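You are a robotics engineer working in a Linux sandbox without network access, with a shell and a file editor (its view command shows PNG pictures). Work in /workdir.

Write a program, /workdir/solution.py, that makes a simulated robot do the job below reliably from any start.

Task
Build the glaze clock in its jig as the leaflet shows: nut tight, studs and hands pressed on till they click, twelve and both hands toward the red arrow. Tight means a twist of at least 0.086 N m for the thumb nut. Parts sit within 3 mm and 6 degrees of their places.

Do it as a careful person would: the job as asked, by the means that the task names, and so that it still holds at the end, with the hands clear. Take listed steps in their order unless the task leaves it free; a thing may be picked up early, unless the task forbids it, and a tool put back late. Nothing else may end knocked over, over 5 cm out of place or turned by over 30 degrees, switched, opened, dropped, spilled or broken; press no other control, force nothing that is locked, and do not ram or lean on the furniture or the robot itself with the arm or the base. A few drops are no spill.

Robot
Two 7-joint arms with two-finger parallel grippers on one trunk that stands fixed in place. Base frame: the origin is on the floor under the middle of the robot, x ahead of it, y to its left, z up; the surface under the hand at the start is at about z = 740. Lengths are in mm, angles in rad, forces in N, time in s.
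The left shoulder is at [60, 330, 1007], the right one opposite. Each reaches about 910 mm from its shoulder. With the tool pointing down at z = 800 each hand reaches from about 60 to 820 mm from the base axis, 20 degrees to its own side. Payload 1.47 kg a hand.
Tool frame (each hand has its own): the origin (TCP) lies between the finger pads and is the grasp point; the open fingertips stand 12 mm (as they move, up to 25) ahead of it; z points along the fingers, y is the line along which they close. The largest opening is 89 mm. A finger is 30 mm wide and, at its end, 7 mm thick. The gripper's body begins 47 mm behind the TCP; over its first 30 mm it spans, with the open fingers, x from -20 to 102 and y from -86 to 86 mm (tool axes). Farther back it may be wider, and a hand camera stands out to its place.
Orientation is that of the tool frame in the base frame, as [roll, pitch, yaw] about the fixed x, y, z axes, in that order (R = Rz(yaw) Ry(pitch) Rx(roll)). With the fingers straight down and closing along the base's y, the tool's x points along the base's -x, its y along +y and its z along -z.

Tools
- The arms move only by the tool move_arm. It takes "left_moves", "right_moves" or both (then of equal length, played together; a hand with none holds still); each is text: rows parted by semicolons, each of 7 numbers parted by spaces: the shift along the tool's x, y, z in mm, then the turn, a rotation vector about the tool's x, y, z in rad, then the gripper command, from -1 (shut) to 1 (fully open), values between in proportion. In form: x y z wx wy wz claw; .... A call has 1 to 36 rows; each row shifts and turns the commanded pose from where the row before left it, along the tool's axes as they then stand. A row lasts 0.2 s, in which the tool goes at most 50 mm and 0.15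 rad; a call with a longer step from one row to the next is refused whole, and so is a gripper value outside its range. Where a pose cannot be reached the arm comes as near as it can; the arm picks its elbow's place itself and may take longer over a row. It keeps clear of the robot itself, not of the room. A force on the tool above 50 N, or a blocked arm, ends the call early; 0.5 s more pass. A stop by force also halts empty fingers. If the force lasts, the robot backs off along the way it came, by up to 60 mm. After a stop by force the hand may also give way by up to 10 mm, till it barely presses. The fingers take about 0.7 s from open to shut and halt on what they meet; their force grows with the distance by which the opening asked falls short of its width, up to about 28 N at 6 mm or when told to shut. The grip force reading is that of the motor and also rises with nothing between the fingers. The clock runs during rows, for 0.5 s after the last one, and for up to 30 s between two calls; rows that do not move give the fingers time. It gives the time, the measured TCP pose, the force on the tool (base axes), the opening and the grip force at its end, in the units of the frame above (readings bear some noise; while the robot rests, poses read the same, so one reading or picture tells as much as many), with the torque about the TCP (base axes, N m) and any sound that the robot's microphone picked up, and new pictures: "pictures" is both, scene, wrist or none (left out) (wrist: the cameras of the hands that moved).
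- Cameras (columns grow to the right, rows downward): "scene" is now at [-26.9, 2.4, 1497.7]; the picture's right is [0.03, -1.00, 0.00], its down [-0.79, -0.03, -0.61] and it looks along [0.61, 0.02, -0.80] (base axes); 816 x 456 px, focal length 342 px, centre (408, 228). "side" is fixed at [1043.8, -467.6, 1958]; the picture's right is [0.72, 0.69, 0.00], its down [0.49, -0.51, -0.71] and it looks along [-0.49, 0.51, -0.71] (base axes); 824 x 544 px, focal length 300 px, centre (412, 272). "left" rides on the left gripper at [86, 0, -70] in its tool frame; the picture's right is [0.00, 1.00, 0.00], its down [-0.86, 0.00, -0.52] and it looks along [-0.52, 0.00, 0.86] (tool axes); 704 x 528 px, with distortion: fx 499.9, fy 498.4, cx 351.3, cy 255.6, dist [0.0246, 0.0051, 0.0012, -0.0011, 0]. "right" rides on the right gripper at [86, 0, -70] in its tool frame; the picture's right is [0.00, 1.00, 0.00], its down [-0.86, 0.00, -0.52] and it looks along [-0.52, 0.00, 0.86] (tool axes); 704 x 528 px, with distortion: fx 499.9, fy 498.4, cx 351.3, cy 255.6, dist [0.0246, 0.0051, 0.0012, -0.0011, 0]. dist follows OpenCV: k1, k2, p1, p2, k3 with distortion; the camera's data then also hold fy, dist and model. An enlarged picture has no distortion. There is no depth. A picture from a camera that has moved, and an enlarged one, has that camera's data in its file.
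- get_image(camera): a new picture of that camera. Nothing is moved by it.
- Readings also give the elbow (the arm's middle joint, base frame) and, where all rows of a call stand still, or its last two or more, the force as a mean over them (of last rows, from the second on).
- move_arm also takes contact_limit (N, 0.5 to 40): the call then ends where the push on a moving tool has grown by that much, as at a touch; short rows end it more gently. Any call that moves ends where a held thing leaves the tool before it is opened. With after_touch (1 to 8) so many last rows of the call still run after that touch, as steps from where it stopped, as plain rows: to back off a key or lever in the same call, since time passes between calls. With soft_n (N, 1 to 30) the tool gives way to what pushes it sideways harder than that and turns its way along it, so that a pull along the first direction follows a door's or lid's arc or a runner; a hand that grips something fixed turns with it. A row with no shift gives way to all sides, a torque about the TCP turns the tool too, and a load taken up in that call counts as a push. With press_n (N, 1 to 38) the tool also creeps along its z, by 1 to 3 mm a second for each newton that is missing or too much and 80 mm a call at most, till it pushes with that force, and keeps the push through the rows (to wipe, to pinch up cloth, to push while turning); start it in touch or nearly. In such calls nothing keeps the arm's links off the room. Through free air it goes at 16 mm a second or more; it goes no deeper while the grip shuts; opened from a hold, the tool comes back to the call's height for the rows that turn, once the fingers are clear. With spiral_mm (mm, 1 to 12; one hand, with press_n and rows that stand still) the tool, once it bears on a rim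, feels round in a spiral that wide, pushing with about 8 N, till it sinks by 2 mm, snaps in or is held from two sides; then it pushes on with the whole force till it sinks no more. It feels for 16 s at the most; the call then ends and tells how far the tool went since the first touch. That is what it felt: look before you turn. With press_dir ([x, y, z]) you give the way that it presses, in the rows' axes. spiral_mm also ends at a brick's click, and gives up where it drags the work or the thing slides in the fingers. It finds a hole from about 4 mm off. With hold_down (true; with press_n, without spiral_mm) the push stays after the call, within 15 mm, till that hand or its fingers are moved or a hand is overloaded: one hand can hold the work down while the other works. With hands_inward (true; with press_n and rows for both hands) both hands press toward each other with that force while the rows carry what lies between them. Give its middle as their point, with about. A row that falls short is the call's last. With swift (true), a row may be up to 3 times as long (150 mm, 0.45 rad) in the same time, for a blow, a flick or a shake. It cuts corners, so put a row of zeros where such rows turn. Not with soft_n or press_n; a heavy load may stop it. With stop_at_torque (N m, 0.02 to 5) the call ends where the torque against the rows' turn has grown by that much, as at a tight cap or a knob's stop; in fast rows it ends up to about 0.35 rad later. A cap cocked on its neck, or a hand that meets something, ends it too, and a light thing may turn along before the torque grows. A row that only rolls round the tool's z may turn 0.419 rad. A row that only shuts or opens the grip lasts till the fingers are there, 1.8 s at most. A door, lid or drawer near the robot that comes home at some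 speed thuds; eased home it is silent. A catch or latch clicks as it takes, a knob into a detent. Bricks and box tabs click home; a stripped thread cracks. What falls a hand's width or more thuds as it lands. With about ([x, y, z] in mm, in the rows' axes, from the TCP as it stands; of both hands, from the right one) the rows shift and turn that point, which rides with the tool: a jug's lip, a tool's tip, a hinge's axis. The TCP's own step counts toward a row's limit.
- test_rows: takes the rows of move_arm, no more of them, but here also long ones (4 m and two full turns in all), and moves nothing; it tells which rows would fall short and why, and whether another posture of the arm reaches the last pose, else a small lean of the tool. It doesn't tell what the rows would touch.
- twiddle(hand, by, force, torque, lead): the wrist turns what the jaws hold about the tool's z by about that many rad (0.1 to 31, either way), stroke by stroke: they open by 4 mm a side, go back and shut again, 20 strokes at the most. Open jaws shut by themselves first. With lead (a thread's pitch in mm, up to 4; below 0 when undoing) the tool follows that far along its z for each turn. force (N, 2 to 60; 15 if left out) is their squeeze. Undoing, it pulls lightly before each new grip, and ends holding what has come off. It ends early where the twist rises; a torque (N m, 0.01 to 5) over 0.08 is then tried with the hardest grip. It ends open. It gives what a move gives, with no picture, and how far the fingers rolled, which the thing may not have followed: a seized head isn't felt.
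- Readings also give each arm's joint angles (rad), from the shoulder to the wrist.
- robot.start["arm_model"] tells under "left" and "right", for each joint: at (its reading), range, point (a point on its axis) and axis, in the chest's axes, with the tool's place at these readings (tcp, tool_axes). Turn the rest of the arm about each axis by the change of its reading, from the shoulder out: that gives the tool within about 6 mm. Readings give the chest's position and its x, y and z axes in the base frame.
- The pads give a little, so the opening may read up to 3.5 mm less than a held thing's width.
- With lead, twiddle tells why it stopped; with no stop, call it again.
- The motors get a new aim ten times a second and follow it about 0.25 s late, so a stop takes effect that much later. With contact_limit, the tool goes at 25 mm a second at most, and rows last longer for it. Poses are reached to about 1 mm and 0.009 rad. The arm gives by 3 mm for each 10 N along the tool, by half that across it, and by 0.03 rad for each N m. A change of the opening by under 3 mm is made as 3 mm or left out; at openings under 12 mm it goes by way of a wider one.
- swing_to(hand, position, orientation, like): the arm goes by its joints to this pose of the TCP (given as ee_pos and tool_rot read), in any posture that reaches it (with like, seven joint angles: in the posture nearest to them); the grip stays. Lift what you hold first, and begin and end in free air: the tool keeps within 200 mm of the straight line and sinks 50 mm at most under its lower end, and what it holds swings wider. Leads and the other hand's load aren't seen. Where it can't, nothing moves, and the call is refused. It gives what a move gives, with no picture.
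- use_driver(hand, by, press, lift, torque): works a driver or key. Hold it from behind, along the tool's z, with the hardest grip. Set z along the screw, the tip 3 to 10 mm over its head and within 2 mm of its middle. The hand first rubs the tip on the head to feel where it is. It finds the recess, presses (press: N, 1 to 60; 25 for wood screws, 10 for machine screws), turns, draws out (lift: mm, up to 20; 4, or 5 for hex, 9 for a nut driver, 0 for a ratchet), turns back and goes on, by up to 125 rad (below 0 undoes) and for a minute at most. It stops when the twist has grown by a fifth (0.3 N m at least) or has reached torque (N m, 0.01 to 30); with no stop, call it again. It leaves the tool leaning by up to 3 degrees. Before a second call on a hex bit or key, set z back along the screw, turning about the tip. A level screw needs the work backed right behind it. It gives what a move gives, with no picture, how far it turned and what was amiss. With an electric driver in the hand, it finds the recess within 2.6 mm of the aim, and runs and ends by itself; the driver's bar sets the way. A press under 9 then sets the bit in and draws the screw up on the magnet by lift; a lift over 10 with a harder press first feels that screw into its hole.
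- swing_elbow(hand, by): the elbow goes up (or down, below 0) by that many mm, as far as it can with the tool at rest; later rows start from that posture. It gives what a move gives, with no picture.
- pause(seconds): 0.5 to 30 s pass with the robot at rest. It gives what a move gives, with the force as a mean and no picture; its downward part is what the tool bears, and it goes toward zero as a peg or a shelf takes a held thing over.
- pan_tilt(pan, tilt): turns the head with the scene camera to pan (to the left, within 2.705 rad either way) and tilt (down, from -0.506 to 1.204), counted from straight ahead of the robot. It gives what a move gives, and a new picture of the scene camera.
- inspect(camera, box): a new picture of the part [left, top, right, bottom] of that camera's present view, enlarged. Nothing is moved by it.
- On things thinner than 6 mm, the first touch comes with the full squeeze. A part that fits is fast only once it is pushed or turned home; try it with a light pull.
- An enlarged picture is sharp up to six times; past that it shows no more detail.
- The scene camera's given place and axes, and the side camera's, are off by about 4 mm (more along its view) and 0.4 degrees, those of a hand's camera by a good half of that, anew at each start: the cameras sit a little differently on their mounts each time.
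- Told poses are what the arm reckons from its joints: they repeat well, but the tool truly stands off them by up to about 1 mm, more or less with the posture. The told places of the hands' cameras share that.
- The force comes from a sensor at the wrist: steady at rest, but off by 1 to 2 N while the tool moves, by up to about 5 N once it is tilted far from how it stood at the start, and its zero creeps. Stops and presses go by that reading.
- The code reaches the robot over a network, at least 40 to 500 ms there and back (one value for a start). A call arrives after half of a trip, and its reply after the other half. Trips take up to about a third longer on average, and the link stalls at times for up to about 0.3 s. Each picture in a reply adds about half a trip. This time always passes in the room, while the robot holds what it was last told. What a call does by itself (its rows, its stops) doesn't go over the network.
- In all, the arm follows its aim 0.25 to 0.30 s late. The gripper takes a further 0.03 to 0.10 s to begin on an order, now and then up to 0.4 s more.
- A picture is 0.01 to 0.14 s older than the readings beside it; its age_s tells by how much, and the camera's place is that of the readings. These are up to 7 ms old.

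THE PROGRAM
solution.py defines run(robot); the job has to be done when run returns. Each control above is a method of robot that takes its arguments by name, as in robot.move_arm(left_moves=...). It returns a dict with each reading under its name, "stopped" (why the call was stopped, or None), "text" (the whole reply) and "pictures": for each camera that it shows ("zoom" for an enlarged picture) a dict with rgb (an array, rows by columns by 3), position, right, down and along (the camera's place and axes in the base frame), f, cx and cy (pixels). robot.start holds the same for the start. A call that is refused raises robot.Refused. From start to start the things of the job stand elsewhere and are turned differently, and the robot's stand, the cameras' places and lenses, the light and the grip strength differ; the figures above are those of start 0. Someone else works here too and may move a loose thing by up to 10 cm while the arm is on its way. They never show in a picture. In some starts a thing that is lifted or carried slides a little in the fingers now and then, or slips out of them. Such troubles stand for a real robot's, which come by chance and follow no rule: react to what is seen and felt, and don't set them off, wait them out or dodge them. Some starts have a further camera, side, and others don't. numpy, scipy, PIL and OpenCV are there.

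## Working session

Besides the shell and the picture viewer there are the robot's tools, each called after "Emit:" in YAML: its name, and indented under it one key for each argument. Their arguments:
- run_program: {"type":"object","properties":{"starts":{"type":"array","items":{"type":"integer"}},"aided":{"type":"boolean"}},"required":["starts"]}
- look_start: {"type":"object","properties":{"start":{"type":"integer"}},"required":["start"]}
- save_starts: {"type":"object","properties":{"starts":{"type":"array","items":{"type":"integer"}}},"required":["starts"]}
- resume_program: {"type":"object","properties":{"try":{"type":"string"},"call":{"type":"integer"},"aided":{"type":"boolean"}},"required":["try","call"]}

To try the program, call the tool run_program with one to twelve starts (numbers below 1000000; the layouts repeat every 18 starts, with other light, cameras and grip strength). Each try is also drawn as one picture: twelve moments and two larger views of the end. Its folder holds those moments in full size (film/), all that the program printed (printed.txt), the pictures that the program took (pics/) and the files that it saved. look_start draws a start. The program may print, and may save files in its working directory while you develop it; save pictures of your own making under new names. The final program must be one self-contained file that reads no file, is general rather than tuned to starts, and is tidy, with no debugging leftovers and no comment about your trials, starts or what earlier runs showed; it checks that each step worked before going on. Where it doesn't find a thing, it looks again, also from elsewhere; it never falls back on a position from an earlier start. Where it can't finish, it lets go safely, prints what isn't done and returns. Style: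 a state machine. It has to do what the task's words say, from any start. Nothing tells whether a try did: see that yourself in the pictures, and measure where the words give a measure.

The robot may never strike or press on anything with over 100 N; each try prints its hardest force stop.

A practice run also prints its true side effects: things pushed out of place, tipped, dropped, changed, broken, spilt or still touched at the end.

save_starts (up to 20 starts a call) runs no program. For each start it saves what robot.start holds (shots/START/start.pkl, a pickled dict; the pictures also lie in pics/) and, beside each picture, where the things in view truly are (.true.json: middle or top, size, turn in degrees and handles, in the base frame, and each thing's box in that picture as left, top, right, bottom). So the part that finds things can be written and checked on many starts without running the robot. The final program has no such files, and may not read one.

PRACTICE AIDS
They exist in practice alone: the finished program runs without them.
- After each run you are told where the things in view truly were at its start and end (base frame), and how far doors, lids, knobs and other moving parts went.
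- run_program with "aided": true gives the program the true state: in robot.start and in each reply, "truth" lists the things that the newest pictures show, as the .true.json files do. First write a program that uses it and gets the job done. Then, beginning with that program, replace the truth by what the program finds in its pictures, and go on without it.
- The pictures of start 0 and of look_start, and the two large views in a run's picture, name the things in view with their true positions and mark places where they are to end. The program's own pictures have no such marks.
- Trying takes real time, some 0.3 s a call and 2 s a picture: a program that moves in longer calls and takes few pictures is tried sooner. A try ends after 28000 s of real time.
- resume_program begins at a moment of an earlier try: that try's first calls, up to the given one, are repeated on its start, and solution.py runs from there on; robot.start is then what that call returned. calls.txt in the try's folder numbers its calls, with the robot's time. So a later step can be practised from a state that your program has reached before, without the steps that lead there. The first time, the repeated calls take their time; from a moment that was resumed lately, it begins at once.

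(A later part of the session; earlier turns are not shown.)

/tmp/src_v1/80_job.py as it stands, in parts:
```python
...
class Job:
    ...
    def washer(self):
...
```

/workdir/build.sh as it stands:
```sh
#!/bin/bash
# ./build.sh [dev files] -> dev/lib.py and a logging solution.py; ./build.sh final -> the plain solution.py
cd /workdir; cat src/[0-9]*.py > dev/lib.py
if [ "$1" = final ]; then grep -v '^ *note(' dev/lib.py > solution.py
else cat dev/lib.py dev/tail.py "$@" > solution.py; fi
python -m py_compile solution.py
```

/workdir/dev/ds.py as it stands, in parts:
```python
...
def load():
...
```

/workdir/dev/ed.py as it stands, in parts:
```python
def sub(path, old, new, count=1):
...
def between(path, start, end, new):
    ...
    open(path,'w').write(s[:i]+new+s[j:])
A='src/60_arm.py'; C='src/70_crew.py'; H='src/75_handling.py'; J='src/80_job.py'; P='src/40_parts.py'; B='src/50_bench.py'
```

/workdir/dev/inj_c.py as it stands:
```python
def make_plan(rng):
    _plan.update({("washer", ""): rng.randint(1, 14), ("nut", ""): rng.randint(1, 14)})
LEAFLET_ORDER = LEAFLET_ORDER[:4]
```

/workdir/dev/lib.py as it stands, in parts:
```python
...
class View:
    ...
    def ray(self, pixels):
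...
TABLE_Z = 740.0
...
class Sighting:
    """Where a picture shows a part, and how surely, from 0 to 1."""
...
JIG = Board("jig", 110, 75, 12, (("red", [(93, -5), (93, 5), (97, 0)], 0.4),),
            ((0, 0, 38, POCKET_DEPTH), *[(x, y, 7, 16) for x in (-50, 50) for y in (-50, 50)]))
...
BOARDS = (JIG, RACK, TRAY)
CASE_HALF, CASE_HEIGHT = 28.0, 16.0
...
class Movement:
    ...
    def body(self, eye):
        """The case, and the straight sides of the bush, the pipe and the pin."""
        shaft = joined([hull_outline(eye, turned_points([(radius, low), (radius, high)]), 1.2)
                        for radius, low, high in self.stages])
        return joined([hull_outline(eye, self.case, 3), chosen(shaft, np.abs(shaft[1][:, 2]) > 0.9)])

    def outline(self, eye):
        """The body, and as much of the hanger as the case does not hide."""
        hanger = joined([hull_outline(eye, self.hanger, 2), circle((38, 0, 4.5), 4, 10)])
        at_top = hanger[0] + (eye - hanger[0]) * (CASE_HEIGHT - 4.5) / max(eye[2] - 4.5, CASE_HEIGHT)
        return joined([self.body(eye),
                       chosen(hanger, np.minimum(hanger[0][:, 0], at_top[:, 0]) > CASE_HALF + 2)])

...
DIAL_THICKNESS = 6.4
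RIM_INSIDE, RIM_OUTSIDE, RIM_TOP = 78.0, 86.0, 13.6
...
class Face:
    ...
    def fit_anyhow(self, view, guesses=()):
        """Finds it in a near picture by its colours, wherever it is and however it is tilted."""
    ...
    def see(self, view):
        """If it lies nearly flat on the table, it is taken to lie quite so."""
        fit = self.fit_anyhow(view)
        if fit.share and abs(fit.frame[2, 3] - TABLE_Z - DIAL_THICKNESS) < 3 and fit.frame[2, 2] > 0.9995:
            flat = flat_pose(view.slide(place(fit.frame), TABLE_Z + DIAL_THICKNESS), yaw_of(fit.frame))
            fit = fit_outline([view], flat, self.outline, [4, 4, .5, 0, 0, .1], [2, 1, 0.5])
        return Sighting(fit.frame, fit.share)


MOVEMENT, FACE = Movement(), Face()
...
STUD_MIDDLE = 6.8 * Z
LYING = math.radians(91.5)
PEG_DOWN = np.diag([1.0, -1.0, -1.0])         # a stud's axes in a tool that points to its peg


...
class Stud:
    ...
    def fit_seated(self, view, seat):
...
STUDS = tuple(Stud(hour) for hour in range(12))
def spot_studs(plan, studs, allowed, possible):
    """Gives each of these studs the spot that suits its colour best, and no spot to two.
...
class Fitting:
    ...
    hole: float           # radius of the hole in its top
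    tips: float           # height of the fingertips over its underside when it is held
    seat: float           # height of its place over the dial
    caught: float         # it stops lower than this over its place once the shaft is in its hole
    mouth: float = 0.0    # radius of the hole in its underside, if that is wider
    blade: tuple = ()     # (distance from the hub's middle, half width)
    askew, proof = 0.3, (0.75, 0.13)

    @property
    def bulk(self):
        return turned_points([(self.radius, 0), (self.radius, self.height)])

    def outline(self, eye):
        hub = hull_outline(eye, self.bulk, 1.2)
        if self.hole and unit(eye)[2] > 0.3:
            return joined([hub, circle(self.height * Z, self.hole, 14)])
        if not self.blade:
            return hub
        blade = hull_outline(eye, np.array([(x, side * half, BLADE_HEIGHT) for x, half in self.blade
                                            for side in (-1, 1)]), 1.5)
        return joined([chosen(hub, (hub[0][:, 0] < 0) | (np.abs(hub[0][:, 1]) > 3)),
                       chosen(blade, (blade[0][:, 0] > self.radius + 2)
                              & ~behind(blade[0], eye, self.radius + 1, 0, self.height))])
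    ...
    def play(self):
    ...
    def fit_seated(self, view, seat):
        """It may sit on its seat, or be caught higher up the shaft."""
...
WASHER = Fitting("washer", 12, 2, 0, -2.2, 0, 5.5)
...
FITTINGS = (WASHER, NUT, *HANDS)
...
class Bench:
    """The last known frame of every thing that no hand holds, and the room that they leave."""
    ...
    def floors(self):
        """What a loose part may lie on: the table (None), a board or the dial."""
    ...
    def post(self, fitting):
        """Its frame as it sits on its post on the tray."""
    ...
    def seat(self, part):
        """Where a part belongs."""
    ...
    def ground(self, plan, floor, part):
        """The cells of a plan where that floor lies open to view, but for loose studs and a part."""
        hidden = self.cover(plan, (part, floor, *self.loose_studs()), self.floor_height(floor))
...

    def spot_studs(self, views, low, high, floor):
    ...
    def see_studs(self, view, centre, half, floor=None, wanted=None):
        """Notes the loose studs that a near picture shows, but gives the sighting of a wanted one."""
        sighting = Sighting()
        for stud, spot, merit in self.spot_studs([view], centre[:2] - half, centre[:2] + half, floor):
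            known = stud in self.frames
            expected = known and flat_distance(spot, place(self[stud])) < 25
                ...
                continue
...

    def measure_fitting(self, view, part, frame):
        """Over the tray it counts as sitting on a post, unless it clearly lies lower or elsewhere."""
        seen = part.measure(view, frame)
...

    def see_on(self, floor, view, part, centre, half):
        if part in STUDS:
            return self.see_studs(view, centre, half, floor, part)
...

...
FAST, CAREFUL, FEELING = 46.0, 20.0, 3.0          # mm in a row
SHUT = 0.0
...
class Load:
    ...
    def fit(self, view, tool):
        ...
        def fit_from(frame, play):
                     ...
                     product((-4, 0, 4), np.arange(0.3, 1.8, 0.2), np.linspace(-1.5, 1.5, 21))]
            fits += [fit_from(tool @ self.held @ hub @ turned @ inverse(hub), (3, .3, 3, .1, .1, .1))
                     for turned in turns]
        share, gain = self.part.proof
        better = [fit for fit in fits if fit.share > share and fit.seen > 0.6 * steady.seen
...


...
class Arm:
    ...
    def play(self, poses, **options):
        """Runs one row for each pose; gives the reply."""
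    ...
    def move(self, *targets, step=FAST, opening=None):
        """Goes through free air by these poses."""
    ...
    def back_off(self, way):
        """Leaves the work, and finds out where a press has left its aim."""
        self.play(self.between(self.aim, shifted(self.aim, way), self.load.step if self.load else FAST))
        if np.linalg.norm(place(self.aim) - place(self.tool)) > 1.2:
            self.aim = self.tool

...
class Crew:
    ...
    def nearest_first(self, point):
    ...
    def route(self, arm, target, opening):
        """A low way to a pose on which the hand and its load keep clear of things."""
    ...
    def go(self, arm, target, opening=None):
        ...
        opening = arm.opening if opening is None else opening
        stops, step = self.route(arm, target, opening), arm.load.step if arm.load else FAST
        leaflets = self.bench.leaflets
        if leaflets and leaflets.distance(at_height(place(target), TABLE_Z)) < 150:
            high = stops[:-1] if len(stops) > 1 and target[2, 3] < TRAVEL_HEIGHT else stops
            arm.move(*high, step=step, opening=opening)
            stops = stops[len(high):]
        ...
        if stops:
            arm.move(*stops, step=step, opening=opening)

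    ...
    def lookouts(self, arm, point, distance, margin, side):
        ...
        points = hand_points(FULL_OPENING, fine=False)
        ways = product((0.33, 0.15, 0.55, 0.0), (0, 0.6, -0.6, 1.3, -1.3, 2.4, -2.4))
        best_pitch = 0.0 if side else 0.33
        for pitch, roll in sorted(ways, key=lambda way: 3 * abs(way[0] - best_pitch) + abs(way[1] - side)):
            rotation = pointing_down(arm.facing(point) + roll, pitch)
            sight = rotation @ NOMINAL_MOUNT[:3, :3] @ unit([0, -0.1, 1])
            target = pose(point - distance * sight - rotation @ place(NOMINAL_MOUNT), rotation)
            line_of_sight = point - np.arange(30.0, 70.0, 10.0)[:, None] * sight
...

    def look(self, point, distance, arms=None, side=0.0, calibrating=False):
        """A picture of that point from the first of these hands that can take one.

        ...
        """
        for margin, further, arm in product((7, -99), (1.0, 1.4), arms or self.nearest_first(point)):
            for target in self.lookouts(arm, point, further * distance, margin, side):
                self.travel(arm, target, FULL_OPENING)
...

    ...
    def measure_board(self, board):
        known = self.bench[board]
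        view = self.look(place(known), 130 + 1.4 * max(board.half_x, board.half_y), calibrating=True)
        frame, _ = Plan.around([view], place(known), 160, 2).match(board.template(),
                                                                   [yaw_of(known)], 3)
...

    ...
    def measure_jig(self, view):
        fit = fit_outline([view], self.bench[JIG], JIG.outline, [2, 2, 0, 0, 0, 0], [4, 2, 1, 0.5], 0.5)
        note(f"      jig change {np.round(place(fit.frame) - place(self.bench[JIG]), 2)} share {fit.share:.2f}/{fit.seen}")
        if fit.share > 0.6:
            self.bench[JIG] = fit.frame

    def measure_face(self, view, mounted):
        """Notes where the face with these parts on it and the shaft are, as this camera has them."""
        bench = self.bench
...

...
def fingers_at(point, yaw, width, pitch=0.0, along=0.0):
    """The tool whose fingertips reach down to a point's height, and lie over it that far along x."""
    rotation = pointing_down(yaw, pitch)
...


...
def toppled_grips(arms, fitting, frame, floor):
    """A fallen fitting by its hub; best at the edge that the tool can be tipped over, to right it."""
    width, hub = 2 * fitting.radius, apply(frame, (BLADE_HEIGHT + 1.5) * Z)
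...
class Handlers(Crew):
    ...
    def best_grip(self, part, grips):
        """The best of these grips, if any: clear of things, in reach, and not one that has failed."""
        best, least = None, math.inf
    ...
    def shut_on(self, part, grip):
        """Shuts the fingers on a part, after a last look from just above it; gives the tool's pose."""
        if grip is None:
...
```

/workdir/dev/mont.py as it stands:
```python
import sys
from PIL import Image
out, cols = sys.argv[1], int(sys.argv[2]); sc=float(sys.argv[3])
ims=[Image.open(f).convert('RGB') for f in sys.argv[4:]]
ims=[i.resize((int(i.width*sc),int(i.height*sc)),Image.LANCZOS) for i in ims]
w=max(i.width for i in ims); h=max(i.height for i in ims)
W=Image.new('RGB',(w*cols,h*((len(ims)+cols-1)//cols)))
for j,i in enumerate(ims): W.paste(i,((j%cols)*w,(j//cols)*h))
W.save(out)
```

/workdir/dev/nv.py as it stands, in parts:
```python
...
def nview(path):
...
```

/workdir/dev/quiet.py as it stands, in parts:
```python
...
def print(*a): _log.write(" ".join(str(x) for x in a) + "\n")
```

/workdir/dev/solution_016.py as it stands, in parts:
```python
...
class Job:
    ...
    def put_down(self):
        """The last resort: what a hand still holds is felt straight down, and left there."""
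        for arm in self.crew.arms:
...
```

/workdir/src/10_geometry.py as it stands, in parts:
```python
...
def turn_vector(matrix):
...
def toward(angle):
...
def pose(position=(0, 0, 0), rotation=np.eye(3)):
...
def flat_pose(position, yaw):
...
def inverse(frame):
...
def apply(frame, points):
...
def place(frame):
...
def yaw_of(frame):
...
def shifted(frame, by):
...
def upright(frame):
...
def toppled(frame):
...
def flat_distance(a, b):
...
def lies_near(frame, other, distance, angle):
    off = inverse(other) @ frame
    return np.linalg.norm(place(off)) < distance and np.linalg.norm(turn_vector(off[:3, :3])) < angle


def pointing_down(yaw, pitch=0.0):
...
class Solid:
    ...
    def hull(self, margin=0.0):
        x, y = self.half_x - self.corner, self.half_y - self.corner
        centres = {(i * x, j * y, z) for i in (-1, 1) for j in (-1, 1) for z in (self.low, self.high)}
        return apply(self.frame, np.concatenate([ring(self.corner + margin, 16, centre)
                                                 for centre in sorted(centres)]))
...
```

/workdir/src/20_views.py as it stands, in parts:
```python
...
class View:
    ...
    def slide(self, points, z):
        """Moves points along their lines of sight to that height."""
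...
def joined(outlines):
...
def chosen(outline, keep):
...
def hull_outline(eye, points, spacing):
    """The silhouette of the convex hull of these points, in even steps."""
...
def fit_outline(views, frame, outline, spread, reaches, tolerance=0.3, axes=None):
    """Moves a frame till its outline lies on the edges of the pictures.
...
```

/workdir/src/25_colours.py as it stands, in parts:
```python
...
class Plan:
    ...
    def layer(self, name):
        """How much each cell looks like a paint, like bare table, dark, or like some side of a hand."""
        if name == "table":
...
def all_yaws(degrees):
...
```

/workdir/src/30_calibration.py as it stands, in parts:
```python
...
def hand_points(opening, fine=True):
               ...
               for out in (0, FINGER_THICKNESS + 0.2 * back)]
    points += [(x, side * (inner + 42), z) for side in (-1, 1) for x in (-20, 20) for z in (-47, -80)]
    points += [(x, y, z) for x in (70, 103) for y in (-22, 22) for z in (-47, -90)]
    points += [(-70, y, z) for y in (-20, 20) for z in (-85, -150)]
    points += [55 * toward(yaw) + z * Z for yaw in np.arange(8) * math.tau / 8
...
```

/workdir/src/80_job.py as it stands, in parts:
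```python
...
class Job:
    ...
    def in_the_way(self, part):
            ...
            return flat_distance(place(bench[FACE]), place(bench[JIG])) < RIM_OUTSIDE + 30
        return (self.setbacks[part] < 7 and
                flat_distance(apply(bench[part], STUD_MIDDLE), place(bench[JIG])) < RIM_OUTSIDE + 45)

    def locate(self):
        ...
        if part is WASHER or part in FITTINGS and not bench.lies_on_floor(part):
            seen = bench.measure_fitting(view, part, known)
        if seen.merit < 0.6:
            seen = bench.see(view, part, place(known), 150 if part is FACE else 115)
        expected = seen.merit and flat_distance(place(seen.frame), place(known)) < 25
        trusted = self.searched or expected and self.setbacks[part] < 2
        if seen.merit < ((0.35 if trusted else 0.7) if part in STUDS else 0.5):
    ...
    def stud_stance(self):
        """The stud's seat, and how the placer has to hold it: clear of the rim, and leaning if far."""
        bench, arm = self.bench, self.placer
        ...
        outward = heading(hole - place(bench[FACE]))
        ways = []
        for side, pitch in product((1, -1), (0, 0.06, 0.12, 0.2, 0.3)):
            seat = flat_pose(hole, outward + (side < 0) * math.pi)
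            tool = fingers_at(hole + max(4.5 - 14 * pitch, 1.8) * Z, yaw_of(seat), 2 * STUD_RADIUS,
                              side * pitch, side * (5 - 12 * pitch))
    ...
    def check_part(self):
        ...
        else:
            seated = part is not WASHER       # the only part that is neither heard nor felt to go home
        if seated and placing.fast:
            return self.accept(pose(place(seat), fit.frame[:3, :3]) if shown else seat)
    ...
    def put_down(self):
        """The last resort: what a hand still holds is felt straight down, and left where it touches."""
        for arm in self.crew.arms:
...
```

```bash
cd /workdir && cp -r src dev/src_before_tidy && cat > /tmp/e.py <<'EOF'
import sys; sys.path.insert(0,'dev')
from ed import *
G='src/10_geometry.py'; V='src/20_views.py'; K='src/25_colours.py'; L='src/30_calibration.py'
sub(G,'''    off = inverse(other) @ frame
    return np.linalg.norm(place(off)) < distance and np.linalg.norm(turn_vector(off[:3, :3])) < angle
''','''    off = inverse(other) @ frame
    return (np.linalg.norm(place(off)) < distance
            and np.linalg.norm(turn_vector(off[:3, :3])) < angle)
''')
sub(G,'''        centres = {(i * x, j * y, z) for i in (-1, 1) for j in (-1, 1) for z in (self.low, self.high)}
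''','''        centres = set(product((-x, x), (-y, y), (self.low, self.high)))
''')
sub(K,'"""How much each cell looks like a paint, like bare table, dark, or like some side of a hand."""',
      '"""How much each cell looks like a paint, bare table, something dark or a clock\'s hand."""')
sub(L,'''    points += [(x, side * (inner + 42), z) for side in (-1, 1) for x in (-20, 20) for z in (-47, -80)]
''','''    points += [(x, side * (inner + 42), z) for side in (-1, 1) for x in (-20, 20)
               for z in (-47, -80)]
''')
sub(P,'''        return joined([hull_outline(eye, self.case, 3), chosen(shaft, np.abs(shaft[1][:, 2]) > 0.9)])
''','''        straight = np.abs(shaft[1][:, 2]) > 0.9
        return joined([hull_outline(eye, self.case, 3), chosen(shaft, straight)])
''')
sub(P,'''        at_top = hanger[0] + (eye - hanger[0]) * (CASE_HEIGHT - 4.5) / max(eye[2] - 4.5, CASE_HEIGHT)
''','''        rise = (CASE_HEIGHT - 4.5) / max(eye[2] - 4.5, CASE_HEIGHT)
        at_top = hanger[0] + (eye - hanger[0]) * rise
''')
sub(P,'''        fit = self.fit_anyhow(view)
        if fit.share and abs(fit.frame[2, 3] - TABLE_Z - DIAL_THICKNESS) < 3 and fit.frame[2, 2] > 0.9995:
            flat = flat_pose(view.slide(place(fit.frame), TABLE_Z + DIAL_THICKNESS), yaw_of(fit.frame))
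''','''        fit, level = self.fit_anyhow(view), TABLE_Z + DIAL_THICKNESS
        if fit.share and abs(fit.frame[2, 3] - level) < 3 and fit.frame[2, 2] > 0.9995:
            flat = flat_pose(view.slide(place(fit.frame), level), yaw_of(fit.frame))
''')
sub(P,'''PEG_DOWN = np.diag([1.0, -1.0, -1.0])         # a stud's axes in a tool that points to its peg
''','')
sub(B,'"""The cells of a plan where that floor lies open to view, but for loose studs and a part."""',
      '"""The cells of a plan where nothing but loose studs and this part hides that floor."""')
sub(B,'"""Notes the loose studs that a near picture shows, but gives the sighting of a wanted one."""',
      '"""Notes the loose studs in a near picture; of a wanted one it gives the sighting."""')
sub(B,'''        sighting = Sighting()
        for stud, spot, merit in self.spot_studs([view], centre[:2] - half, centre[:2] + half, floor):
''','''        sighting, low, high = Sighting(), centre[:2] - half, centre[:2] + half
        for stud, spot, merit in self.spot_studs([view], low, high, floor):
''')
sub(B,'"""Over the tray it counts as sitting on a post, unless it clearly lies lower or elsewhere."""',
      '"""Over the tray it counts as on a post, unless it clearly lies lower or elsewhere."""')
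sub(A,'''            fits += [fit_from(tool @ self.held @ hub @ turned @ inverse(hub), (3, .3, 3, .1, .1, .1))
                     for turned in turns]
''','''            fits += [fit_from(tool @ self.held @ hub @ turned @ inverse(hub),
                              (3, .3, 3, .1, .1, .1)) for turned in turns]
''')
sub(A,'''        self.play(self.between(self.aim, shifted(self.aim, way), self.load.step if self.load else FAST))
''','''        self.play(self.between(self.aim, shifted(self.aim, way), self.step))
''')
sub(A,'''    @property
    def wound(self):
''','''    @property
    def step(self):
        return self.load.step if self.load else FAST

    @property
    def wound(self):
''')
sub(C,'''        stops, step = self.route(arm, target, opening), arm.load.step if arm.load else FAST
        leaflets = self.bench.leaflets
''','''        stops, leaflets = self.route(arm, target, opening), self.bench.leaflets
''')
sub(C,'arm.move(*high, step=step, opening=opening)','arm.move(*high, step=arm.step, opening=opening)')
sub(C,'arm.move(*stops, step=step, opening=opening)','arm.move(*stops, step=arm.step, opening=opening)')
sub(C,'''        ways = product((0.33, 0.15, 0.55, 0.0), (0, 0.6, -0.6, 1.3, -1.3, 2.4, -2.4))
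        best_pitch = 0.0 if side else 0.33
        for pitch, roll in sorted(ways, key=lambda way: 3 * abs(way[0] - best_pitch) + abs(way[1] - side)):
''','''        best_pitch = 0.0 if side else 0.33
        ways = sorted(product((0.33, 0.15, 0.55, 0.0), (0, 0.6, -0.6, 1.3, -1.3, 2.4, -2.4)),
                      key=lambda way: 3 * abs(way[0] - best_pitch) + abs(way[1] - side))
        for pitch, roll in ways:
''')
sub(C,'''        for margin, further, arm in product((7, -99), (1.0, 1.4), arms or self.nearest_first(point)):
''','''        arms = arms or self.nearest_first(point)
        for margin, further, arm in product((7, -99), (1.0, 1.4), arms):
''')
sub(C,'''        known = self.bench[board]
        view = self.look(place(known), 130 + 1.4 * max(board.half_x, board.half_y), calibrating=True)
''','''        known, distance = self.bench[board], 130 + 1.4 * max(board.half_x, board.half_y)
        view = self.look(place(known), distance, calibrating=True)
''')
sub(C,'''        fit = fit_outline([view], self.bench[JIG], JIG.outline, [2, 2, 0, 0, 0, 0], [4, 2, 1, 0.5], 0.5)
''','''        fit = fit_outline([view], self.bench[JIG], JIG.outline, [2, 2, 0, 0, 0, 0],
                          [4, 2, 1, 0.5], 0.5)
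''')
sub(C,'"""Notes where the face with these parts on it and the shaft are, as this camera has them."""',
      '"""Notes where this camera has the shaft and the face, with these parts on them."""')
sub(H,'"""The tool whose fingertips reach down to a point\'s height, and lie over it that far along x."""',
      '"""The tool with its fingertips at a point\'s height, and the point that far along its x."""')
sub(H,'"""A fallen fitting by its hub; best at the edge that the tool can be tipped over, to right it."""',
      '"""A fallen fitting by its hub; best at the edge over which the tool can tip it upright."""')
sub(H,'"""The best of these grips, if any: clear of things, in reach, and not one that has failed."""',
      '"""The best of these grips, if any: clear of things, in reach, and not a failed one."""')
sub(H,'"""Shuts the fingers on a part, after a last look from just above it; gives the tool\'s pose."""',
      '"""Shuts the fingers on a part, after a last look from above; gives the tool\'s pose."""')
sub(H,'''        ways = []
        for arm, yaw, side in product(self.arms, all_yaws(15), (1, -1)):
            tool, way = fingers_at(top, yaw + (side < 0) * math.pi, SHUT, along=9 * side), toward(yaw)
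''','''        lead = 9 if part in STUDS or toppled(frame) else -9       # what rolls falls behind
        ways = []
        for arm, yaw, side in product(self.arms, all_yaws(15), (1, -1)):
            tool = fingers_at(top, yaw + (side < 0) * math.pi, SHUT, along=lead * side)
            way = toward(yaw)
''')
sub(J,'''        return (self.setbacks[part] < 7 and
                flat_distance(apply(bench[part], STUD_MIDDLE), place(bench[JIG])) < RIM_OUTSIDE + 45)
''','''        off = flat_distance(apply(bench[part], STUD_MIDDLE), place(bench[JIG]))
        return off < RIM_OUTSIDE + 45 and self.setbacks[part] < 7
''')
sub(J,'"""The stud\'s seat, and how the placer has to hold it: clear of the rim, and leaning if far."""',
      '"""The stud\'s seat, and how the placer holds it: clear of the rim, and leaning if far."""')
sub(J,'''            seated = part is not WASHER       # the only part that is neither heard nor felt to go home
''','''            seated = part is not WASHER       # which alone is neither heard nor felt to go home
''')
sub(J,'"""The last resort: what a hand still holds is felt straight down, and left where it touches."""',
      '"""The last resort: what a hand still holds is felt straight down, and left there."""')
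sub(J,'''            seen = bench.measure_fitting(view, part, known)
        if seen.merit < 0.6:
''','''            seen = bench.measure_fitting(view, part, known)
        if seen.merit < 0.6 and part is WASHER:
            seen = bench.see_on_shaft(view, part)
        if seen.merit < 0.6:
''')
sub(B,'''    def see_on(self, floor, view, part, centre, half):
''','''    def see_on_shaft(self, view, part):
        fit = part.fit_seated(view, pose(self.seat(part)))
        return Sighting(fit.frame, fit.share)

    def see_on(self, floor, view, part, centre, half):
''')
# two blank lines between the files
import glob
for f in sorted(glob.glob('src/[0-9]*.py')):
    s=open(f).read().strip('\n')+'\n'
    open(f,'w').write(s+('\n\n' if not f.endswith('80_job.py') else ''))
EOF
python /tmp/e.py && ./build.sh && python dev/lint.py; grep -n "arm.load.step\|load.step" src/*.py; ls runs/035_start31 | head -40; grep -n "dropping\|== \|!!" runs/035_start31/log.txt | sed -n 1,40p
```

```text
blank runs []
2784 lines
src/60_arm.py:163:        return self.load.step if self.load else FAST
src/75_handling.py:212:                arm.move(goal, step=load.step)
src/75_handling.py:245:        arm.move(lifted(goal, height), step=arm.load.step)
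calls.txt
film
film.png
log.txt
n001_board.jpg
n001_board.pkl
n002_board.jpg
n002_board.pkl
n003_board.jpg
n003_board.pkl
n004_located_movement.jpg
n004_located_movement.pkl
n005_take_movement.jpg
n005_take_movement.pkl
n006_held_movement.jpg
n006_held_movement.pkl
n007_seated_movement.jpg
n007_seated_movement.pkl
n008_located_white_stud.jpg
n008_located_white_stud.pkl
n009_take_white_stud.jpg
n009_take_white_stud.pkl
n010_located_face.jpg
n010_located_face.pkl
n011_take_face.jpg
n011_take_face.pkl
n012_held_face.jpg
n012_held_face.pkl
n013_held_face.jpg
n013_held_face.pkl
n014_seated_face.jpg
n014_seated_face.pkl
n015_located_washer.jpg
n015_located_washer.pkl
n016_take_washer.jpg
n016_take_washer.pkl
n017_located_washer.jpg
n017_located_washer.pkl
n018_take_washer.jpg
n018_take_washer.pkl
1:== PREPARE 
2:== SURVEY 
49:== NEXT_PART 
50:== LOCATE movement
58:== TAKE_LARGE_PART movement
67:== SET_ON movement
77:== CHECK_MOVEMENT movement
84:== NEXT_PART movement
85:== LOCATE white stud
90:== TAKE_STUD white stud
104:== NEXT_PART white stud
105:== LOCATE face
108:== TAKE_LARGE_PART face
117:== SET_ON face
130:== CHECK_FACE face
135:== NEXT_PART face
136:== LOCATE washer
144:== TAKE_FITTING washer
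153:== SET_ON washer
155:!! ## dropping ('washer', '') at [565.  99. 815.]
158:!! the right arm was stopped: the held thing left the tool
159:== RECOVER washer
161:== NEXT_PART washer
162:== LOCATE washer
167:== TAKE_FITTING washer
203:!! the fingers missed the washer
204:== RECOVER washer
206:== NEXT_PART washer
207:== LOCATE washer
213:== SEARCH washer
216:== LOCATE washer
220:== TAKE_FITTING washer
222:== NUDGE washer
223:!! the washer is hemmed in
224:== RECOVER washer
226:== NEXT_PART washer
227:== LOCATE washer
230:== TAKE_FITTING washer
232:!! no hand can get at the washer
233:== RECOVER washer
```

```bash
cd /workdir && sed -i 's/arm.move(goal, step=load.step)/arm.move(goal, step=arm.step)/; s/arm.move(lifted(goal, height), step=arm.load.step)/arm.move(lifted(goal, height), step=arm.step)/' src/75_handling.py && ./build.sh dev/inject.py dev/inj_c.py
```

```text
(no output)
```

Emit:
run_program:
  starts: [25,26,31,33]

```text
start 25: the program ran to its end; ended at 404 s after 281 calls; force stops 0; side effects: none; picture: runs/036_start25/film.png
truly, at the start (base frame, mm): clock movement middle [419.0, 205.0, 765.0], turned -30.0 degrees; clock face middle [569.0, 314.0, 750.0], turned -2.0 degrees; brass washer middle [398.0, -156.0, 759.0], turned -90.0 degrees; thumb nut middle [398.0, -202.0, 762.0], turned -90.0 degrees; hour stud middle [366.0, 9.0, 748.0], turned 10.0 degrees; hour stud middle [592.0, -35.0, 750.0], turned 97.0 degrees; hour stud middle [353.0, -320.0, 748.0], turned 20.0 degrees; hour stud middle [462.0, -55.0, 748.0], turned -137.0 degrees; hour stud middle [383.0, 119.0, 748.0], turned 171.0 degrees; hour stud middle [348.0, -93.0, 748.0], turned -71.0 degrees; hour stud middle [646.0, -364.0, 748.0], turned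 -36.0 degrees; hour stud middle [649.0, -59.0, 748.0], turned -6.0 degrees; hour stud middle [311.0, 143.0, 748.0], turned 97.0 degrees; hour stud middle [349.0, -216.0, 748.0], turned 41.0 degrees; hour stud middle [421.0, -35.0, 749.0], turned -115.0 degrees; hour stud middle [410.0, -120.0, 748.0], turned 140.0 degrees
truly, at the end (base frame, mm): clock movement middle [523.0, 49.0, 777.0], turned -90.0 degrees; clock face middle [514.0, 49.0, 778.0], turned -70.0 degrees; brass washer middle [500.0, -13.0, 775.0], turned 56.0 degrees; thumb nut middle [398.0, -202.0, 762.0], turned -90.0 degrees; hour stud middle [366.0, 9.0, 748.0], turned 10.0 degrees; hour stud middle [457.0, 193.0, 748.0], turned -116.0 degrees; hour stud middle [353.0, -320.0, 748.0], turned 20.0 degrees; hour stud middle [394.0, 191.0, 748.0], turned -116.0 degrees; hour stud middle [383.0, 119.0, 748.0], turned 171.0 degrees; hour stud middle [348.0, -93.0, 748.0], turned -71.0 degrees; hour stud middle [646.0, -364.0, 748.0], turned -36.0 degrees; hour stud middle [649.0, -59.0, 748.0], turned -6.0 degrees; hour stud middle [311.0, 143.0, 748.0], turned 97.0 degrees; hour stud middle [349.0, -216.0, 748.0], turned 41.0 degrees; hour stud middle [351.0, 248.0, 748.0], turned -142.0 degrees; hour stud middle [410.0, -120.0, 748.0], turned 140.0 degrees
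Not fitted: washer, nut; the washer is no longer where it was.

start 26: the program ran to its end; ended at 624 s after 245 calls; force stops 0; side effects: none; picture: runs/036_start26/film.png
truly, at the start (base frame, mm): clock movement middle [498.0, 242.0, 765.0], turned -23.0 degrees; clock face middle [668.0, 399.0, 750.0], turned -155.0 degrees; brass washer middle [541.0, -61.0, 759.0], turned -88.0 degrees; thumb nut middle [543.0, -107.0, 762.0], turned -88.0 degrees; hour stud middle [585.0, -21.0, 748.0], turned 146.0 degrees; hour stud middle [496.0, -46.0, 748.0], turned -2.0 degrees; hour stud middle [447.0, -122.0, 748.0], turned 89.0 degrees; hour stud middle [521.0, -352.0, 748.0], turned 133.0 degrees; hour stud middle [508.0, 38.0, 748.0], turned 8.0 degrees; hour stud middle [796.0, 107.0, 748.0], turned 146.0 degrees; hour stud middle [783.0, -127.0, 748.0], turned -107.0 degrees; hour stud middle [717.0, -327.0, 748.0], turned -35.0 degrees; hour stud middle [624.0, -140.0, 750.0], turned 157.0 degrees; hour stud middle [811.0, -276.0, 748.0], turned 143.0 degrees; hour stud middle [777.0, -250.0, 748.0], turned -45.0 degrees; hour stud middle [617.0, -62.0, 748.0], turned 111.0 degrees
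truly, at the end (base frame, mm): clock movement middle [674.0, 100.0, 777.0], turned -88.0 degrees; clock face middle [666.0, 100.0, 778.0], turned -91.0 degrees; brass washer middle [665.0, 100.0, 775.0], turned -162.0 degrees; thumb nut middle [665.0, 100.0, 780.0], turned 19.0 degrees; hour stud middle [585.0, -21.0, 748.0], turned 146.0 degrees; hour stud middle [496.0, -46.0, 748.0], turned -2.0 degrees; hour stud middle [447.0, -122.0, 748.0], turned 89.0 degrees; hour stud middle [521.0, -352.0, 748.0], turned 133.0 degrees; hour stud middle [508.0, 38.0, 748.0], turned 8.0 degrees; hour stud middle [498.0, 116.0, 748.0], turned 156.0 degrees; hour stud middle [783.0, -127.0, 748.0], turned -107.0 degrees; hour stud middle [717.0, -327.0, 748.0], turned -35.0 degrees; hour stud middle [624.0, -140.0, 750.0], turned 157.0 degrees; hour stud middle [811.0, -276.0, 748.0], turned 143.0 degrees; hour stud middle [777.0, -250.0, 748.0], turned -45.0 degrees; hour stud middle [617.0, -62.0, 748.0], turned 111.0 degrees
The clock is built.

start 31: the program ran to its end; ended at 471 s after 216 calls; force stops 0; side effects: none; picture: runs/036_start31/film.png
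truly, at the start (base frame, mm): clock movement middle [416.0, 33.0, 765.0], turned -95.0 degrees; clock face middle [509.0, 330.0, 750.0], turned -6.0 degrees; brass washer middle [475.0, -76.0, 759.0], turned -90.0 degrees; thumb nut middle [475.0, -122.0, 762.0], turned -90.0 degrees; hour stud middle [685.0, -134.0, 748.0], turned 156.0 degrees; hour stud middle [415.0, -58.0, 748.0], turned -157.0 degrees; hour stud middle [496.0, -305.0, 748.0], turned 55.0 degrees; hour stud middle [407.0, 85.0, 748.0], turned 121.0 degrees; hour stud middle [529.0, -351.0, 748.0], turned -167.0 degrees; hour stud middle [617.0, -321.0, 748.0], turned -23.0 degrees; hour stud middle [476.0, 3.0, 748.0], turned -116.0 degrees; hour stud middle [578.0, -356.0, 748.0], turned 95.0 degrees; hour stud middle [684.0, 104.0, 750.0], turned 125.0 degrees; hour stud middle [402.0, -69.0, 748.0], turned -164.0 degrees; hour stud middle [387.0, -41.0, 750.0], turned -9.0 degrees; hour stud middle [686.0, 2.0, 748.0], turned 79.0 degrees
truly, at the end (base frame, mm): clock movement middle [574.0, 100.0, 777.0], turned -89.0 degrees; clock face middle [565.0, 99.0, 778.0], turned -93.0 degrees; brass washer middle [565.0, 99.0, 775.0], turned -50.0 degrees; thumb nut middle [565.0, 99.0, 780.0], turned -12.0 degrees; hour stud middle [685.0, -134.0, 748.0], turned 156.0 degrees; hour stud middle [415.0, -58.0, 748.0], turned -157.0 degrees; hour stud middle [496.0, -305.0, 748.0], turned 55.0 degrees; hour stud middle [407.0, 85.0, 748.0], turned 121.0 degrees; hour stud middle [529.0, -351.0, 748.0], turned -167.0 degrees; hour stud middle [617.0, -321.0, 748.0], turned -23.0 degrees; hour stud middle [476.0, 3.0, 748.0], turned -116.0 degrees; hour stud middle [578.0, -356.0, 748.0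], turned 95.0 degrees; hour stud middle [420.0, 206.0, 750.0], turned 62.0 degrees; hour stud middle [402.0, -69.0, 748.0], turned -164.0 degrees; hour stud middle [387.0, -41.0, 750.0], turned -9.0 degrees; hour stud middle [686.0, 2.0, 748.0], turned 79.0 degrees
The clock is built.

start 33: the program ran to its end; ended at 475 s after 254 calls; force stops 0; side effects: none; picture: runs/036_start33/film.png
truly, at the start (base frame, mm): clock movement middle [509.0, 153.0, 765.0], turned 96.0 degrees; clock face middle [572.0, 396.0, 750.0], turned -174.0 degrees; brass washer middle [512.0, -114.0, 759.0], turned -85.0 degrees; thumb nut middle [517.0, -160.0, 762.0], turned -85.0 degrees; hour stud middle [756.0, -282.0, 748.0], turned 128.0 degrees; hour stud middle [489.0, 62.0, 748.0], turned -100.0 degrees; hour stud middle [444.0, -79.0, 748.0], turned 9.0 degrees; hour stud middle [533.0, -310.0, 748.0], turned 43.0 degrees; hour stud middle [447.0, -269.0, 748.0], turned -173.0 degrees; hour stud middle [409.0, -184.0, 748.0], turned 131.0 degrees; hour stud middle [642.0, -397.0, 748.0], turned -26.0 degrees; hour stud middle [605.0, -35.0, 748.0], turned -54.0 degrees; hour stud middle [639.0, 142.0, 748.0], turned -133.0 degrees; hour stud middle [652.0, -70.0, 748.0], turned -115.0 degrees; hour stud middle [763.0, -194.0, 748.0], turned -97.0 degrees; hour stud middle [718.0, -79.0, 748.0], turned 151.0 degrees
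truly, at the end (base frame, mm): clock movement middle [625.0, 50.0, 777.0], turned -90.0 degrees; clock face middle [616.0, 51.0, 778.0], turned -81.0 degrees; brass washer middle [607.0, -15.0, 775.0], turned -80.0 degrees; thumb nut middle [517.0, -160.0, 762.0], turned -85.0 degrees; hour stud middle [756.0, -282.0, 748.0], turned 128.0 degrees; hour stud middle [454.0, 67.0, 748.0], turned -105.0 degrees; hour stud middle [444.0, -79.0, 748.0], turned 9.0 degrees; hour stud middle [533.0, -310.0, 748.0], turned 43.0 degrees; hour stud middle [447.0, -269.0, 748.0], turned -173.0 degrees; hour stud middle [409.0, -184.0, 748.0], turned 131.0 degrees; hour stud middle [642.0, -397.0, 748.0], turned -26.0 degrees; hour stud middle [447.0, -11.0, 748.0], turned -72.0 degrees; hour stud middle [479.0, 179.0, 748.0], turned -124.0 degrees; hour stud middle [587.0, -352.0, 748.0], turned -177.0 degrees; hour stud middle [763.0, -194.0, 748.0], turned -97.0 degrees; hour stud middle [718.0, -79.0, 748.0], turned 151.0 degrees
Not fitted: washer, nut; the washer is hemmed in.
```

```bash
cd /workdir; for s in 25 33; do echo "--- $s"; grep -n "dropping\|== \|!!\|nudge\|ends at\|grip for\|located washer\|located_washer\|take_washer" runs/036_start$s/log.txt | awk '/dropping/{p=1} p' | head -48 | cut -c1-170; done
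```

```text
--- 25
211:!! ## dropping ('washer', '') at [476. -20. 815.]
214:!! the right arm was stopped: the held thing left the tool
215:== RECOVER washer
217:== NEXT_PART washer
218:== LOCATE washer
221:== SEARCH washer
229:== LOCATE washer
232:n024_located_washer at [613.1  78.9 752. ]
233:== TAKE_FITTING washer
234:      grip for washer cost 0.1 -> 8.1 room 0.8 left slide 0.0 width 24.0 gap 10.0 lean 0.00 roll 0.70
237:n025_take_washer share 0.36/59 at [613.1  79.4 752. ]
267:!! the fingers missed the washer
268:== RECOVER washer
270:== NEXT_PART washer
271:== LOCATE washer
273:n026_located_washer at [708.7 153.6 751.9]
274:== TAKE_FITTING washer
275:      grip for washer none
276:== NUDGE washer
277:!! the washer is hemmed in
278:== RECOVER washer
280:== NEXT_PART washer
281:== LOCATE washer
284:n027_located_washer at [704.9 256.7 751.9]
285:== TAKE_FITTING washer
286:      grip for washer none
287:!! no hand can get at the washer
288:== RECOVER washer
290:== NEXT_PART washer
291:== LOCATE washer
295:== SEARCH washer
298:== LOCATE washer
302:!! the washer does not show from near
303:== RECOVER washer
305:== NEXT_PART washer
306:== LOCATE washer
310:== SEARCH washer
313:== LOCATE washer
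318:n033_located_washer at [616.9 111.3 752. ]
319:== TAKE_FITTING washer
320:      grip for washer cost 3.3 -> 5.1 room 3.0 left slide 0.0 width 24.0 gap 10.0 lean 0.25 roll 1.05
323:n034_take_washer share 0.28/57 at [615.1 112.1 752. ]
325:!! the washer is no longer where it was
326:== RECOVER washer
328:== NEXT_PART washer
329:== LOCATE washer
331:n035_located_washer at [583.5 118.3 763.9]
332:== TAKE_FITTING washer
--- 33
233:!! ## dropping ('washer', '') at [586.  -0. 815.]
236:!! the right arm was stopped: the held thing left the tool
237:== RECOVER washer
239:== NEXT_PART washer
240:== LOCATE washer
242:n023_located_washer at [541.4 -21.5 763.9]
245:== TAKE_FITTING washer
246:      grip for washer none
247:== NUDGE washer
254:      nudge from [541. -21. 760.] along [ 0.87 -0.5   0.  ] axis [0.05 1.   0.  ] top at -2.7
257:      ends at -7.3
259:== NEXT_PART washer
260:== LOCATE washer
267:n024_located_washer at [451.   69.8 740. ]
270:== TAKE_FITTING washer
271:      grip for washer cost 0.0 -> 0.0 room 5.8 left slide 0.0 width 24.0 gap 10.0 lean 0.00 roll 0.00
276:n025_take_washer share 0.37/59 at [452.3  69.8 740. ]
306:!! the fingers missed the washer
307:== RECOVER washer
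309:== NEXT_PART washer
310:== LOCATE washer
313:== SEARCH washer
316:== LOCATE washer
319:!! the washer does not show from near
320:== RECOVER washer
322:== NEXT_PART washer
323:== LOCATE washer
325:n029_located_washer at [530.9  50.1 763.9]
328:== TAKE_FITTING washer
329:      grip for washer cost 1.9 -> 5.9 room 2.0 right slide 0.0 width 24.0 gap 10.0 lean 0.00 roll 2.48
336:n030_take_washer share 0.18/56 at [530.6  50.3 763.9]
338:!! the washer is no longer where it was
339:== RECOVER washer
341:== NEXT_PART washer
342:== LOCATE washer
349:n031_located_washer at [550.3 108.4 763.9]
350:== TAKE_FITTING washer
351:      grip for washer cost 0.0 -> 34.8 room -3.8 left slide 0.0 width 24.0 gap 10.0 lean 0.00 roll -0.27
352:== NUDGE washer
353:!! the washer is hemmed in
354:== RECOVER washer
357:== NEXT_PART washer
358:== LOCATE washer
360:n032_located_washer at [455.3  72.1 751.9]
362:== TAKE_FITTING washer
363:      grip for washer cost 0.4 -> 0.4 room 6.1 left slide 0.0 width 24.0 gap 10.0 lean 0.00 roll -1.22
365:n033_take_washer share 0.16/56 at [454.3  71.7 751.9]
367:!! the washer is no longer where it was
```

```bash
cd /workdir && ls runs/036_start33/*.jpg | sed -n 22,36p; ls runs/036_start25/*.jpg | sed -n 20,30p; cat dev/nv.py; python dev/mont.py /tmp/m.png 2 0.9 runs/036_start33/n023*.jpg runs/036_start33/n024*.jpg runs/036_start25/n021*.jpg runs/036_start25/n024*.jpg
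```

```text
runs/036_start33/n022_take_washer.jpg
runs/036_start33/n023_located_washer.jpg
runs/036_start33/n024_located_washer.jpg
runs/036_start33/n025_take_washer.jpg
runs/036_start33/n026_not_seen_washer.jpg
runs/036_start33/n027_search_washer.jpg
runs/036_start33/n028_not_seen_washer.jpg
runs/036_start33/n029_located_washer.jpg
runs/036_start33/n030_take_washer.jpg
runs/036_start33/n031_located_washer.jpg
runs/036_start33/n032_located_washer.jpg
runs/036_start33/n033_take_washer.jpg
runs/036_start33/n034_not_seen_washer.jpg
runs/036_start33/n035_search_washer.jpg
runs/036_start33/n036_search_washer.jpg
runs/036_start25/n020_take_washer.jpg
runs/036_start25/n021_not_seen_washer.jpg
runs/036_start25/n022_search_washer.jpg
runs/036_start25/n023_search_washer.jpg
runs/036_start25/n024_located_washer.jpg
runs/036_start25/n025_take_washer.jpg
runs/036_start25/n026_located_washer.jpg
runs/036_start25/n027_located_washer.jpg
runs/036_start25/n028_not_seen_washer.jpg
runs/036_start25/n029_search_washer.jpg
runs/036_start25/n030_not_seen_washer.jpg
"""Loads the views saved by note()."""
import sys, glob, pickle; sys.path.insert(0, '/workdir/dev')
import lib; from lib import *
lib.note = lambda *a, **k: None
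def nview(path):
    d = pickle.load(open(glob.glob(path if path.endswith('.pkl') else path + '*.pkl')[0], 'rb'))
    rgb = cv2.imdecode(d['png'], 1)
    v = View(dict(rgb=rgb, f=d['focal'][0], fy=d['focal'][1], cx=d['centre'][0], cy=d['centre'][1], dist=d['lens']), d['camera'], d['gain'])
    v.clear = cv2.imdecode(d['clear'], 0)
    return v, d['frame']
def crop(view, frame, outline, half=70, zoom=4, centre=None):
    c = view.project(place(frame) if centre is None else centre); x0, y0 = (c - half).astype(int)
    M = np.float32([[zoom, 0, -x0 * zoom + (zoom - 1) / 2], [0, zoom, -y0 * zoom + (zoom - 1) / 2]])
    im = cv2.warpAffine(view.rgb, M, (2 * half * zoom, 2 * half * zoom), flags=cv2.INTER_CUBIC)
    if outline is not None:
        pts = outline(apply(inverse(frame), place(view.camera)))[0]
        px = view.project(apply(frame, pts))
        for p, ok in zip((px - (x0, y0)) * zoom, view.shows(px)):
            cv2.circle(im, (int(p[0]), int(p[1])), 1, (255, 0, 255) if ok else (0, 255, 255), -1)
    return im
def sheet(ims, cols, path='/tmp/m.png'):
    while len(ims) % cols: ims.append(np.zeros_like(ims[0]))
    cv2.imwrite(path, np.vstack([np.hstack(ims[i:i + cols]) for i in range(0, len(ims), cols)])[..., ::-1])
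```

View /tmp/m.png

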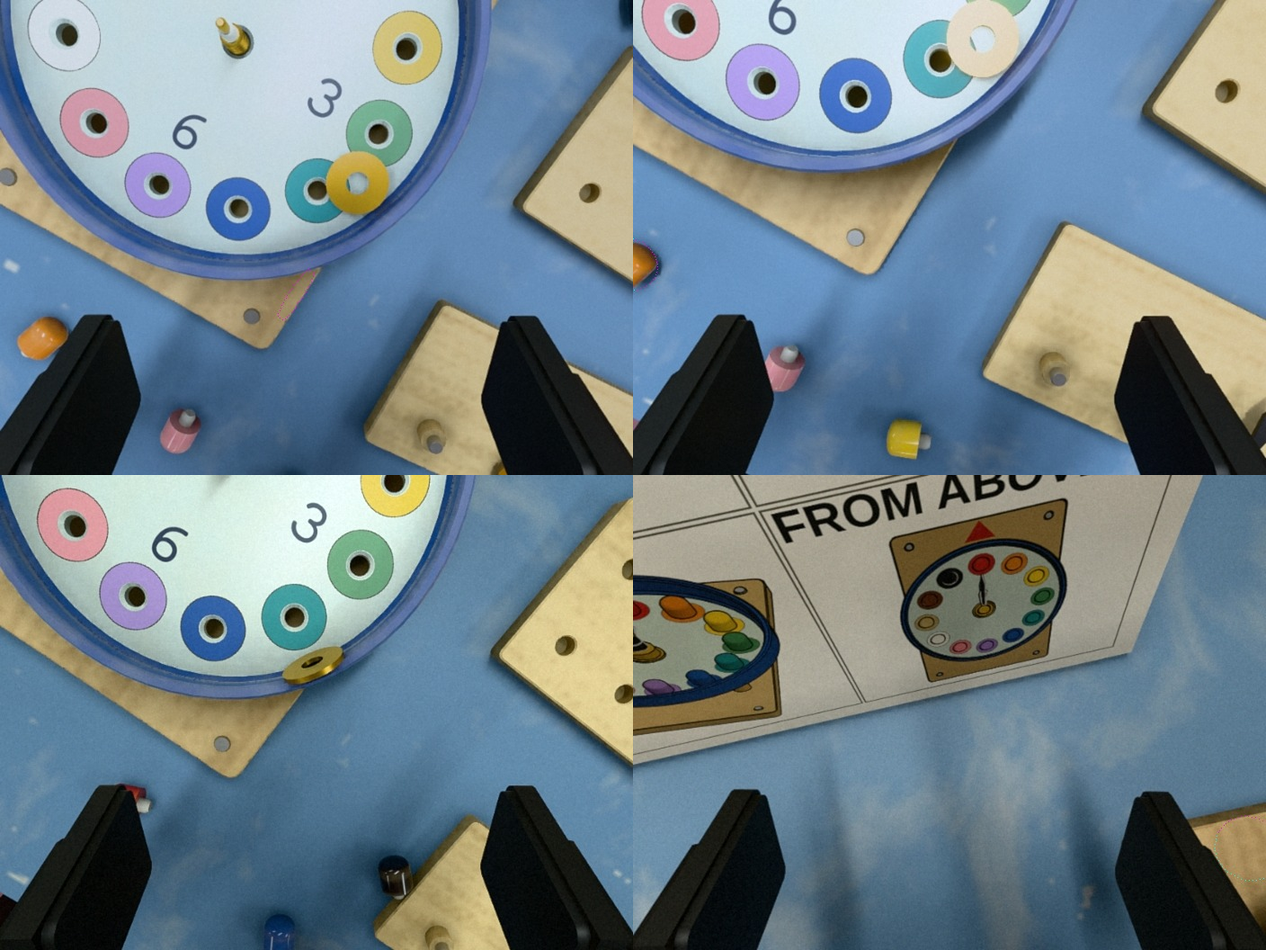

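```bash
cd /workdir && cat > /tmp/t.py <<'EOF'
import sys,glob,re; sys.path.insert(0,'/workdir/dev')
from nv import *
def bench_for(run):
    b=Bench()
    for f,board in zip(sorted(glob.glob(f'{run}/n00[1-3]_board.pkl')),reversed(BOARDS)):
        b[board]=nview(f)[1]
    b[MOVEMENT]=nview(sorted(glob.glob(f'{run}/*seated_movement.pkl'))[-1])[1]
    b[FACE]=upright(nview(sorted(glob.glob(f'{run}/*seated_face.pkl'))[-1])[1])
    b.fitted=[MOVEMENT,FACE]
    for f in FITTINGS: b[f]=b.post(f)
    class L:
        def distance(self,p): return np.full(p.shape[:-1],60.)
    b.leaflets=L()
    return b
if __name__=='__main__':
  for run,first in (('runs/036_start33',23),('runs/036_start25',21)):
    b=bench_for(run)
    for f in sorted(glob.glob(run+'/n*washer.pkl')):
        n=int(f.split('/n')[-1][:3])
        if n<first or n>first+14 or 'take' in f: continue
        v,_=nview(f)
        c=v.slide(place(v.camera)+v.ray(v.size/2),TABLE_Z+10)
        out=[]
        for floor in b.floors():
            s=b.see_on(floor,v,WASHER,c,200)
            if s.merit: out.append(f"{floor.name if floor else 'table'} {np.round(place(s.frame))} up{s.frame[2,2]:.0f} {s.merit:.2f}")
        print(f.split('/')[-1][:16],' | '.join(out))
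EOF
./build.sh; time python /tmp/t.py
```

```text
n023_located_was table [449.  66. 740.] up1 0.40 | jig [541. -20. 764.] up0 0.53 | rack [ 640. -108.  764.] up0 0.21 | tray [507. -93. 762.] up0 0.49 | face [596. -15. 774.] up1 0.94
n024_located_was table [437. -82. 740.] up1 0.36 | jig [559. -14. 764.] up0 0.48 | rack [638. -91. 764.] up0 0.29 | tray [ 510. -109.  762.] up0 0.46 | face [566. -17. 786.] up0 0.40
n026_not_seen_wa table [453.  68. 740.] up1 0.33 | jig [534.  87. 764.] up0 0.43
n027_search_wash table [441. -83. 740.] up1 0.46 | jig [530.  53. 764.] up0 0.67
n028_not_seen_wa table [452.  67. 740.] up1 0.42 | jig [550.  -9. 764.] up0 0.39 | face [548.   0. 786.] up0 0.42
n029_located_was table [452.  63. 740.] up1 0.31 | jig [529.  50. 764.] up0 0.66 | face [538.  15. 774.] up1 0.47
n031_located_was jig [549. 106. 764.] up0 0.64 | face [672.  28. 774.] up1 0.86
n032_located_was table [455.  72. 752.] up0 0.94 | jig [535.  83. 764.] up0 0.66
n034_not_seen_wa table [457.  69. 752.] up0 0.27 | jig [551. 108. 764.] up0 0.59
n035_search_wash table [446. -82. 740.] up1 0.52 | jig [531.  71. 764.] up0 0.61
n036_search_wash table [445. -82. 740.] up1 0.48 | jig [529.  49. 752.] up1 0.52
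n037_search_wash table [438. -79. 740.] up1 0.33 | jig [540.  -8. 764.] up0 0.59 | rack [ 635. -201.  764.] up0 0.34 | tray [ 513. -206.  762.] up0 0.62
n021_not_seen_wa jig [416.  79. 764.] up0 0.49 | rack [591. -96. 752.] up1 0.30 | tray [ 448. -132.  758.] up1 0.38 | face [476. -19. 786.] up0 0.57
n022_search_wash jig [443. -14. 752.] up1 0.51 | rack [ 535. -240.  764.] up0 0.28 | tray [ 458. -138.  762.] up0 0.69 | face [476. -19. 786.] up0 0.70
n023_search_wash table [458. 194. 740.] up1 0.61 | jig [417.  49. 764.] up0 0.60 | rack [583. -93. 752.] up1 0.38 | face [475. -22. 786.] up0 0.54
n024_located_was table [709. 173. 740.] up1 0.43 | jig [617.  85. 752.] up1 0.37
n026_located_was table [710. 154. 752.] up0 0.56 | jig [601.  54. 764.] up0 0.60 | face [545.  -5. 774.] up1 0.92
n027_located_was table [708. 176. 740.] up1 0.40 | jig [617. 115. 752.] up1 0.24
n028_not_seen_wa table [716. 344. 752.] up0 0.56
n029_search_wash table [721. 448. 752.] up0 0.63 | jig [603.  69. 752.] up1 0.46
n030_not_seen_wa table [718. 442. 752.] up0 0.61
n031_not_seen_wa table [718. 443. 752.] up0 0.63
n032_search_wash table [713. 333. 752.] up0 0.64
n033_located_was table [707. 149. 752.] up0 0.41 | jig [606. 121. 764.] up0 0.35
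n035_located_was table [710. 176. 752.] up0 0.42 | jig [584. 118. 764.] up0 0.59 | face [568.  17. 774.] up1 0.82
real	0m12.111s
user	0m12.151s
sys	0m0.076s
```

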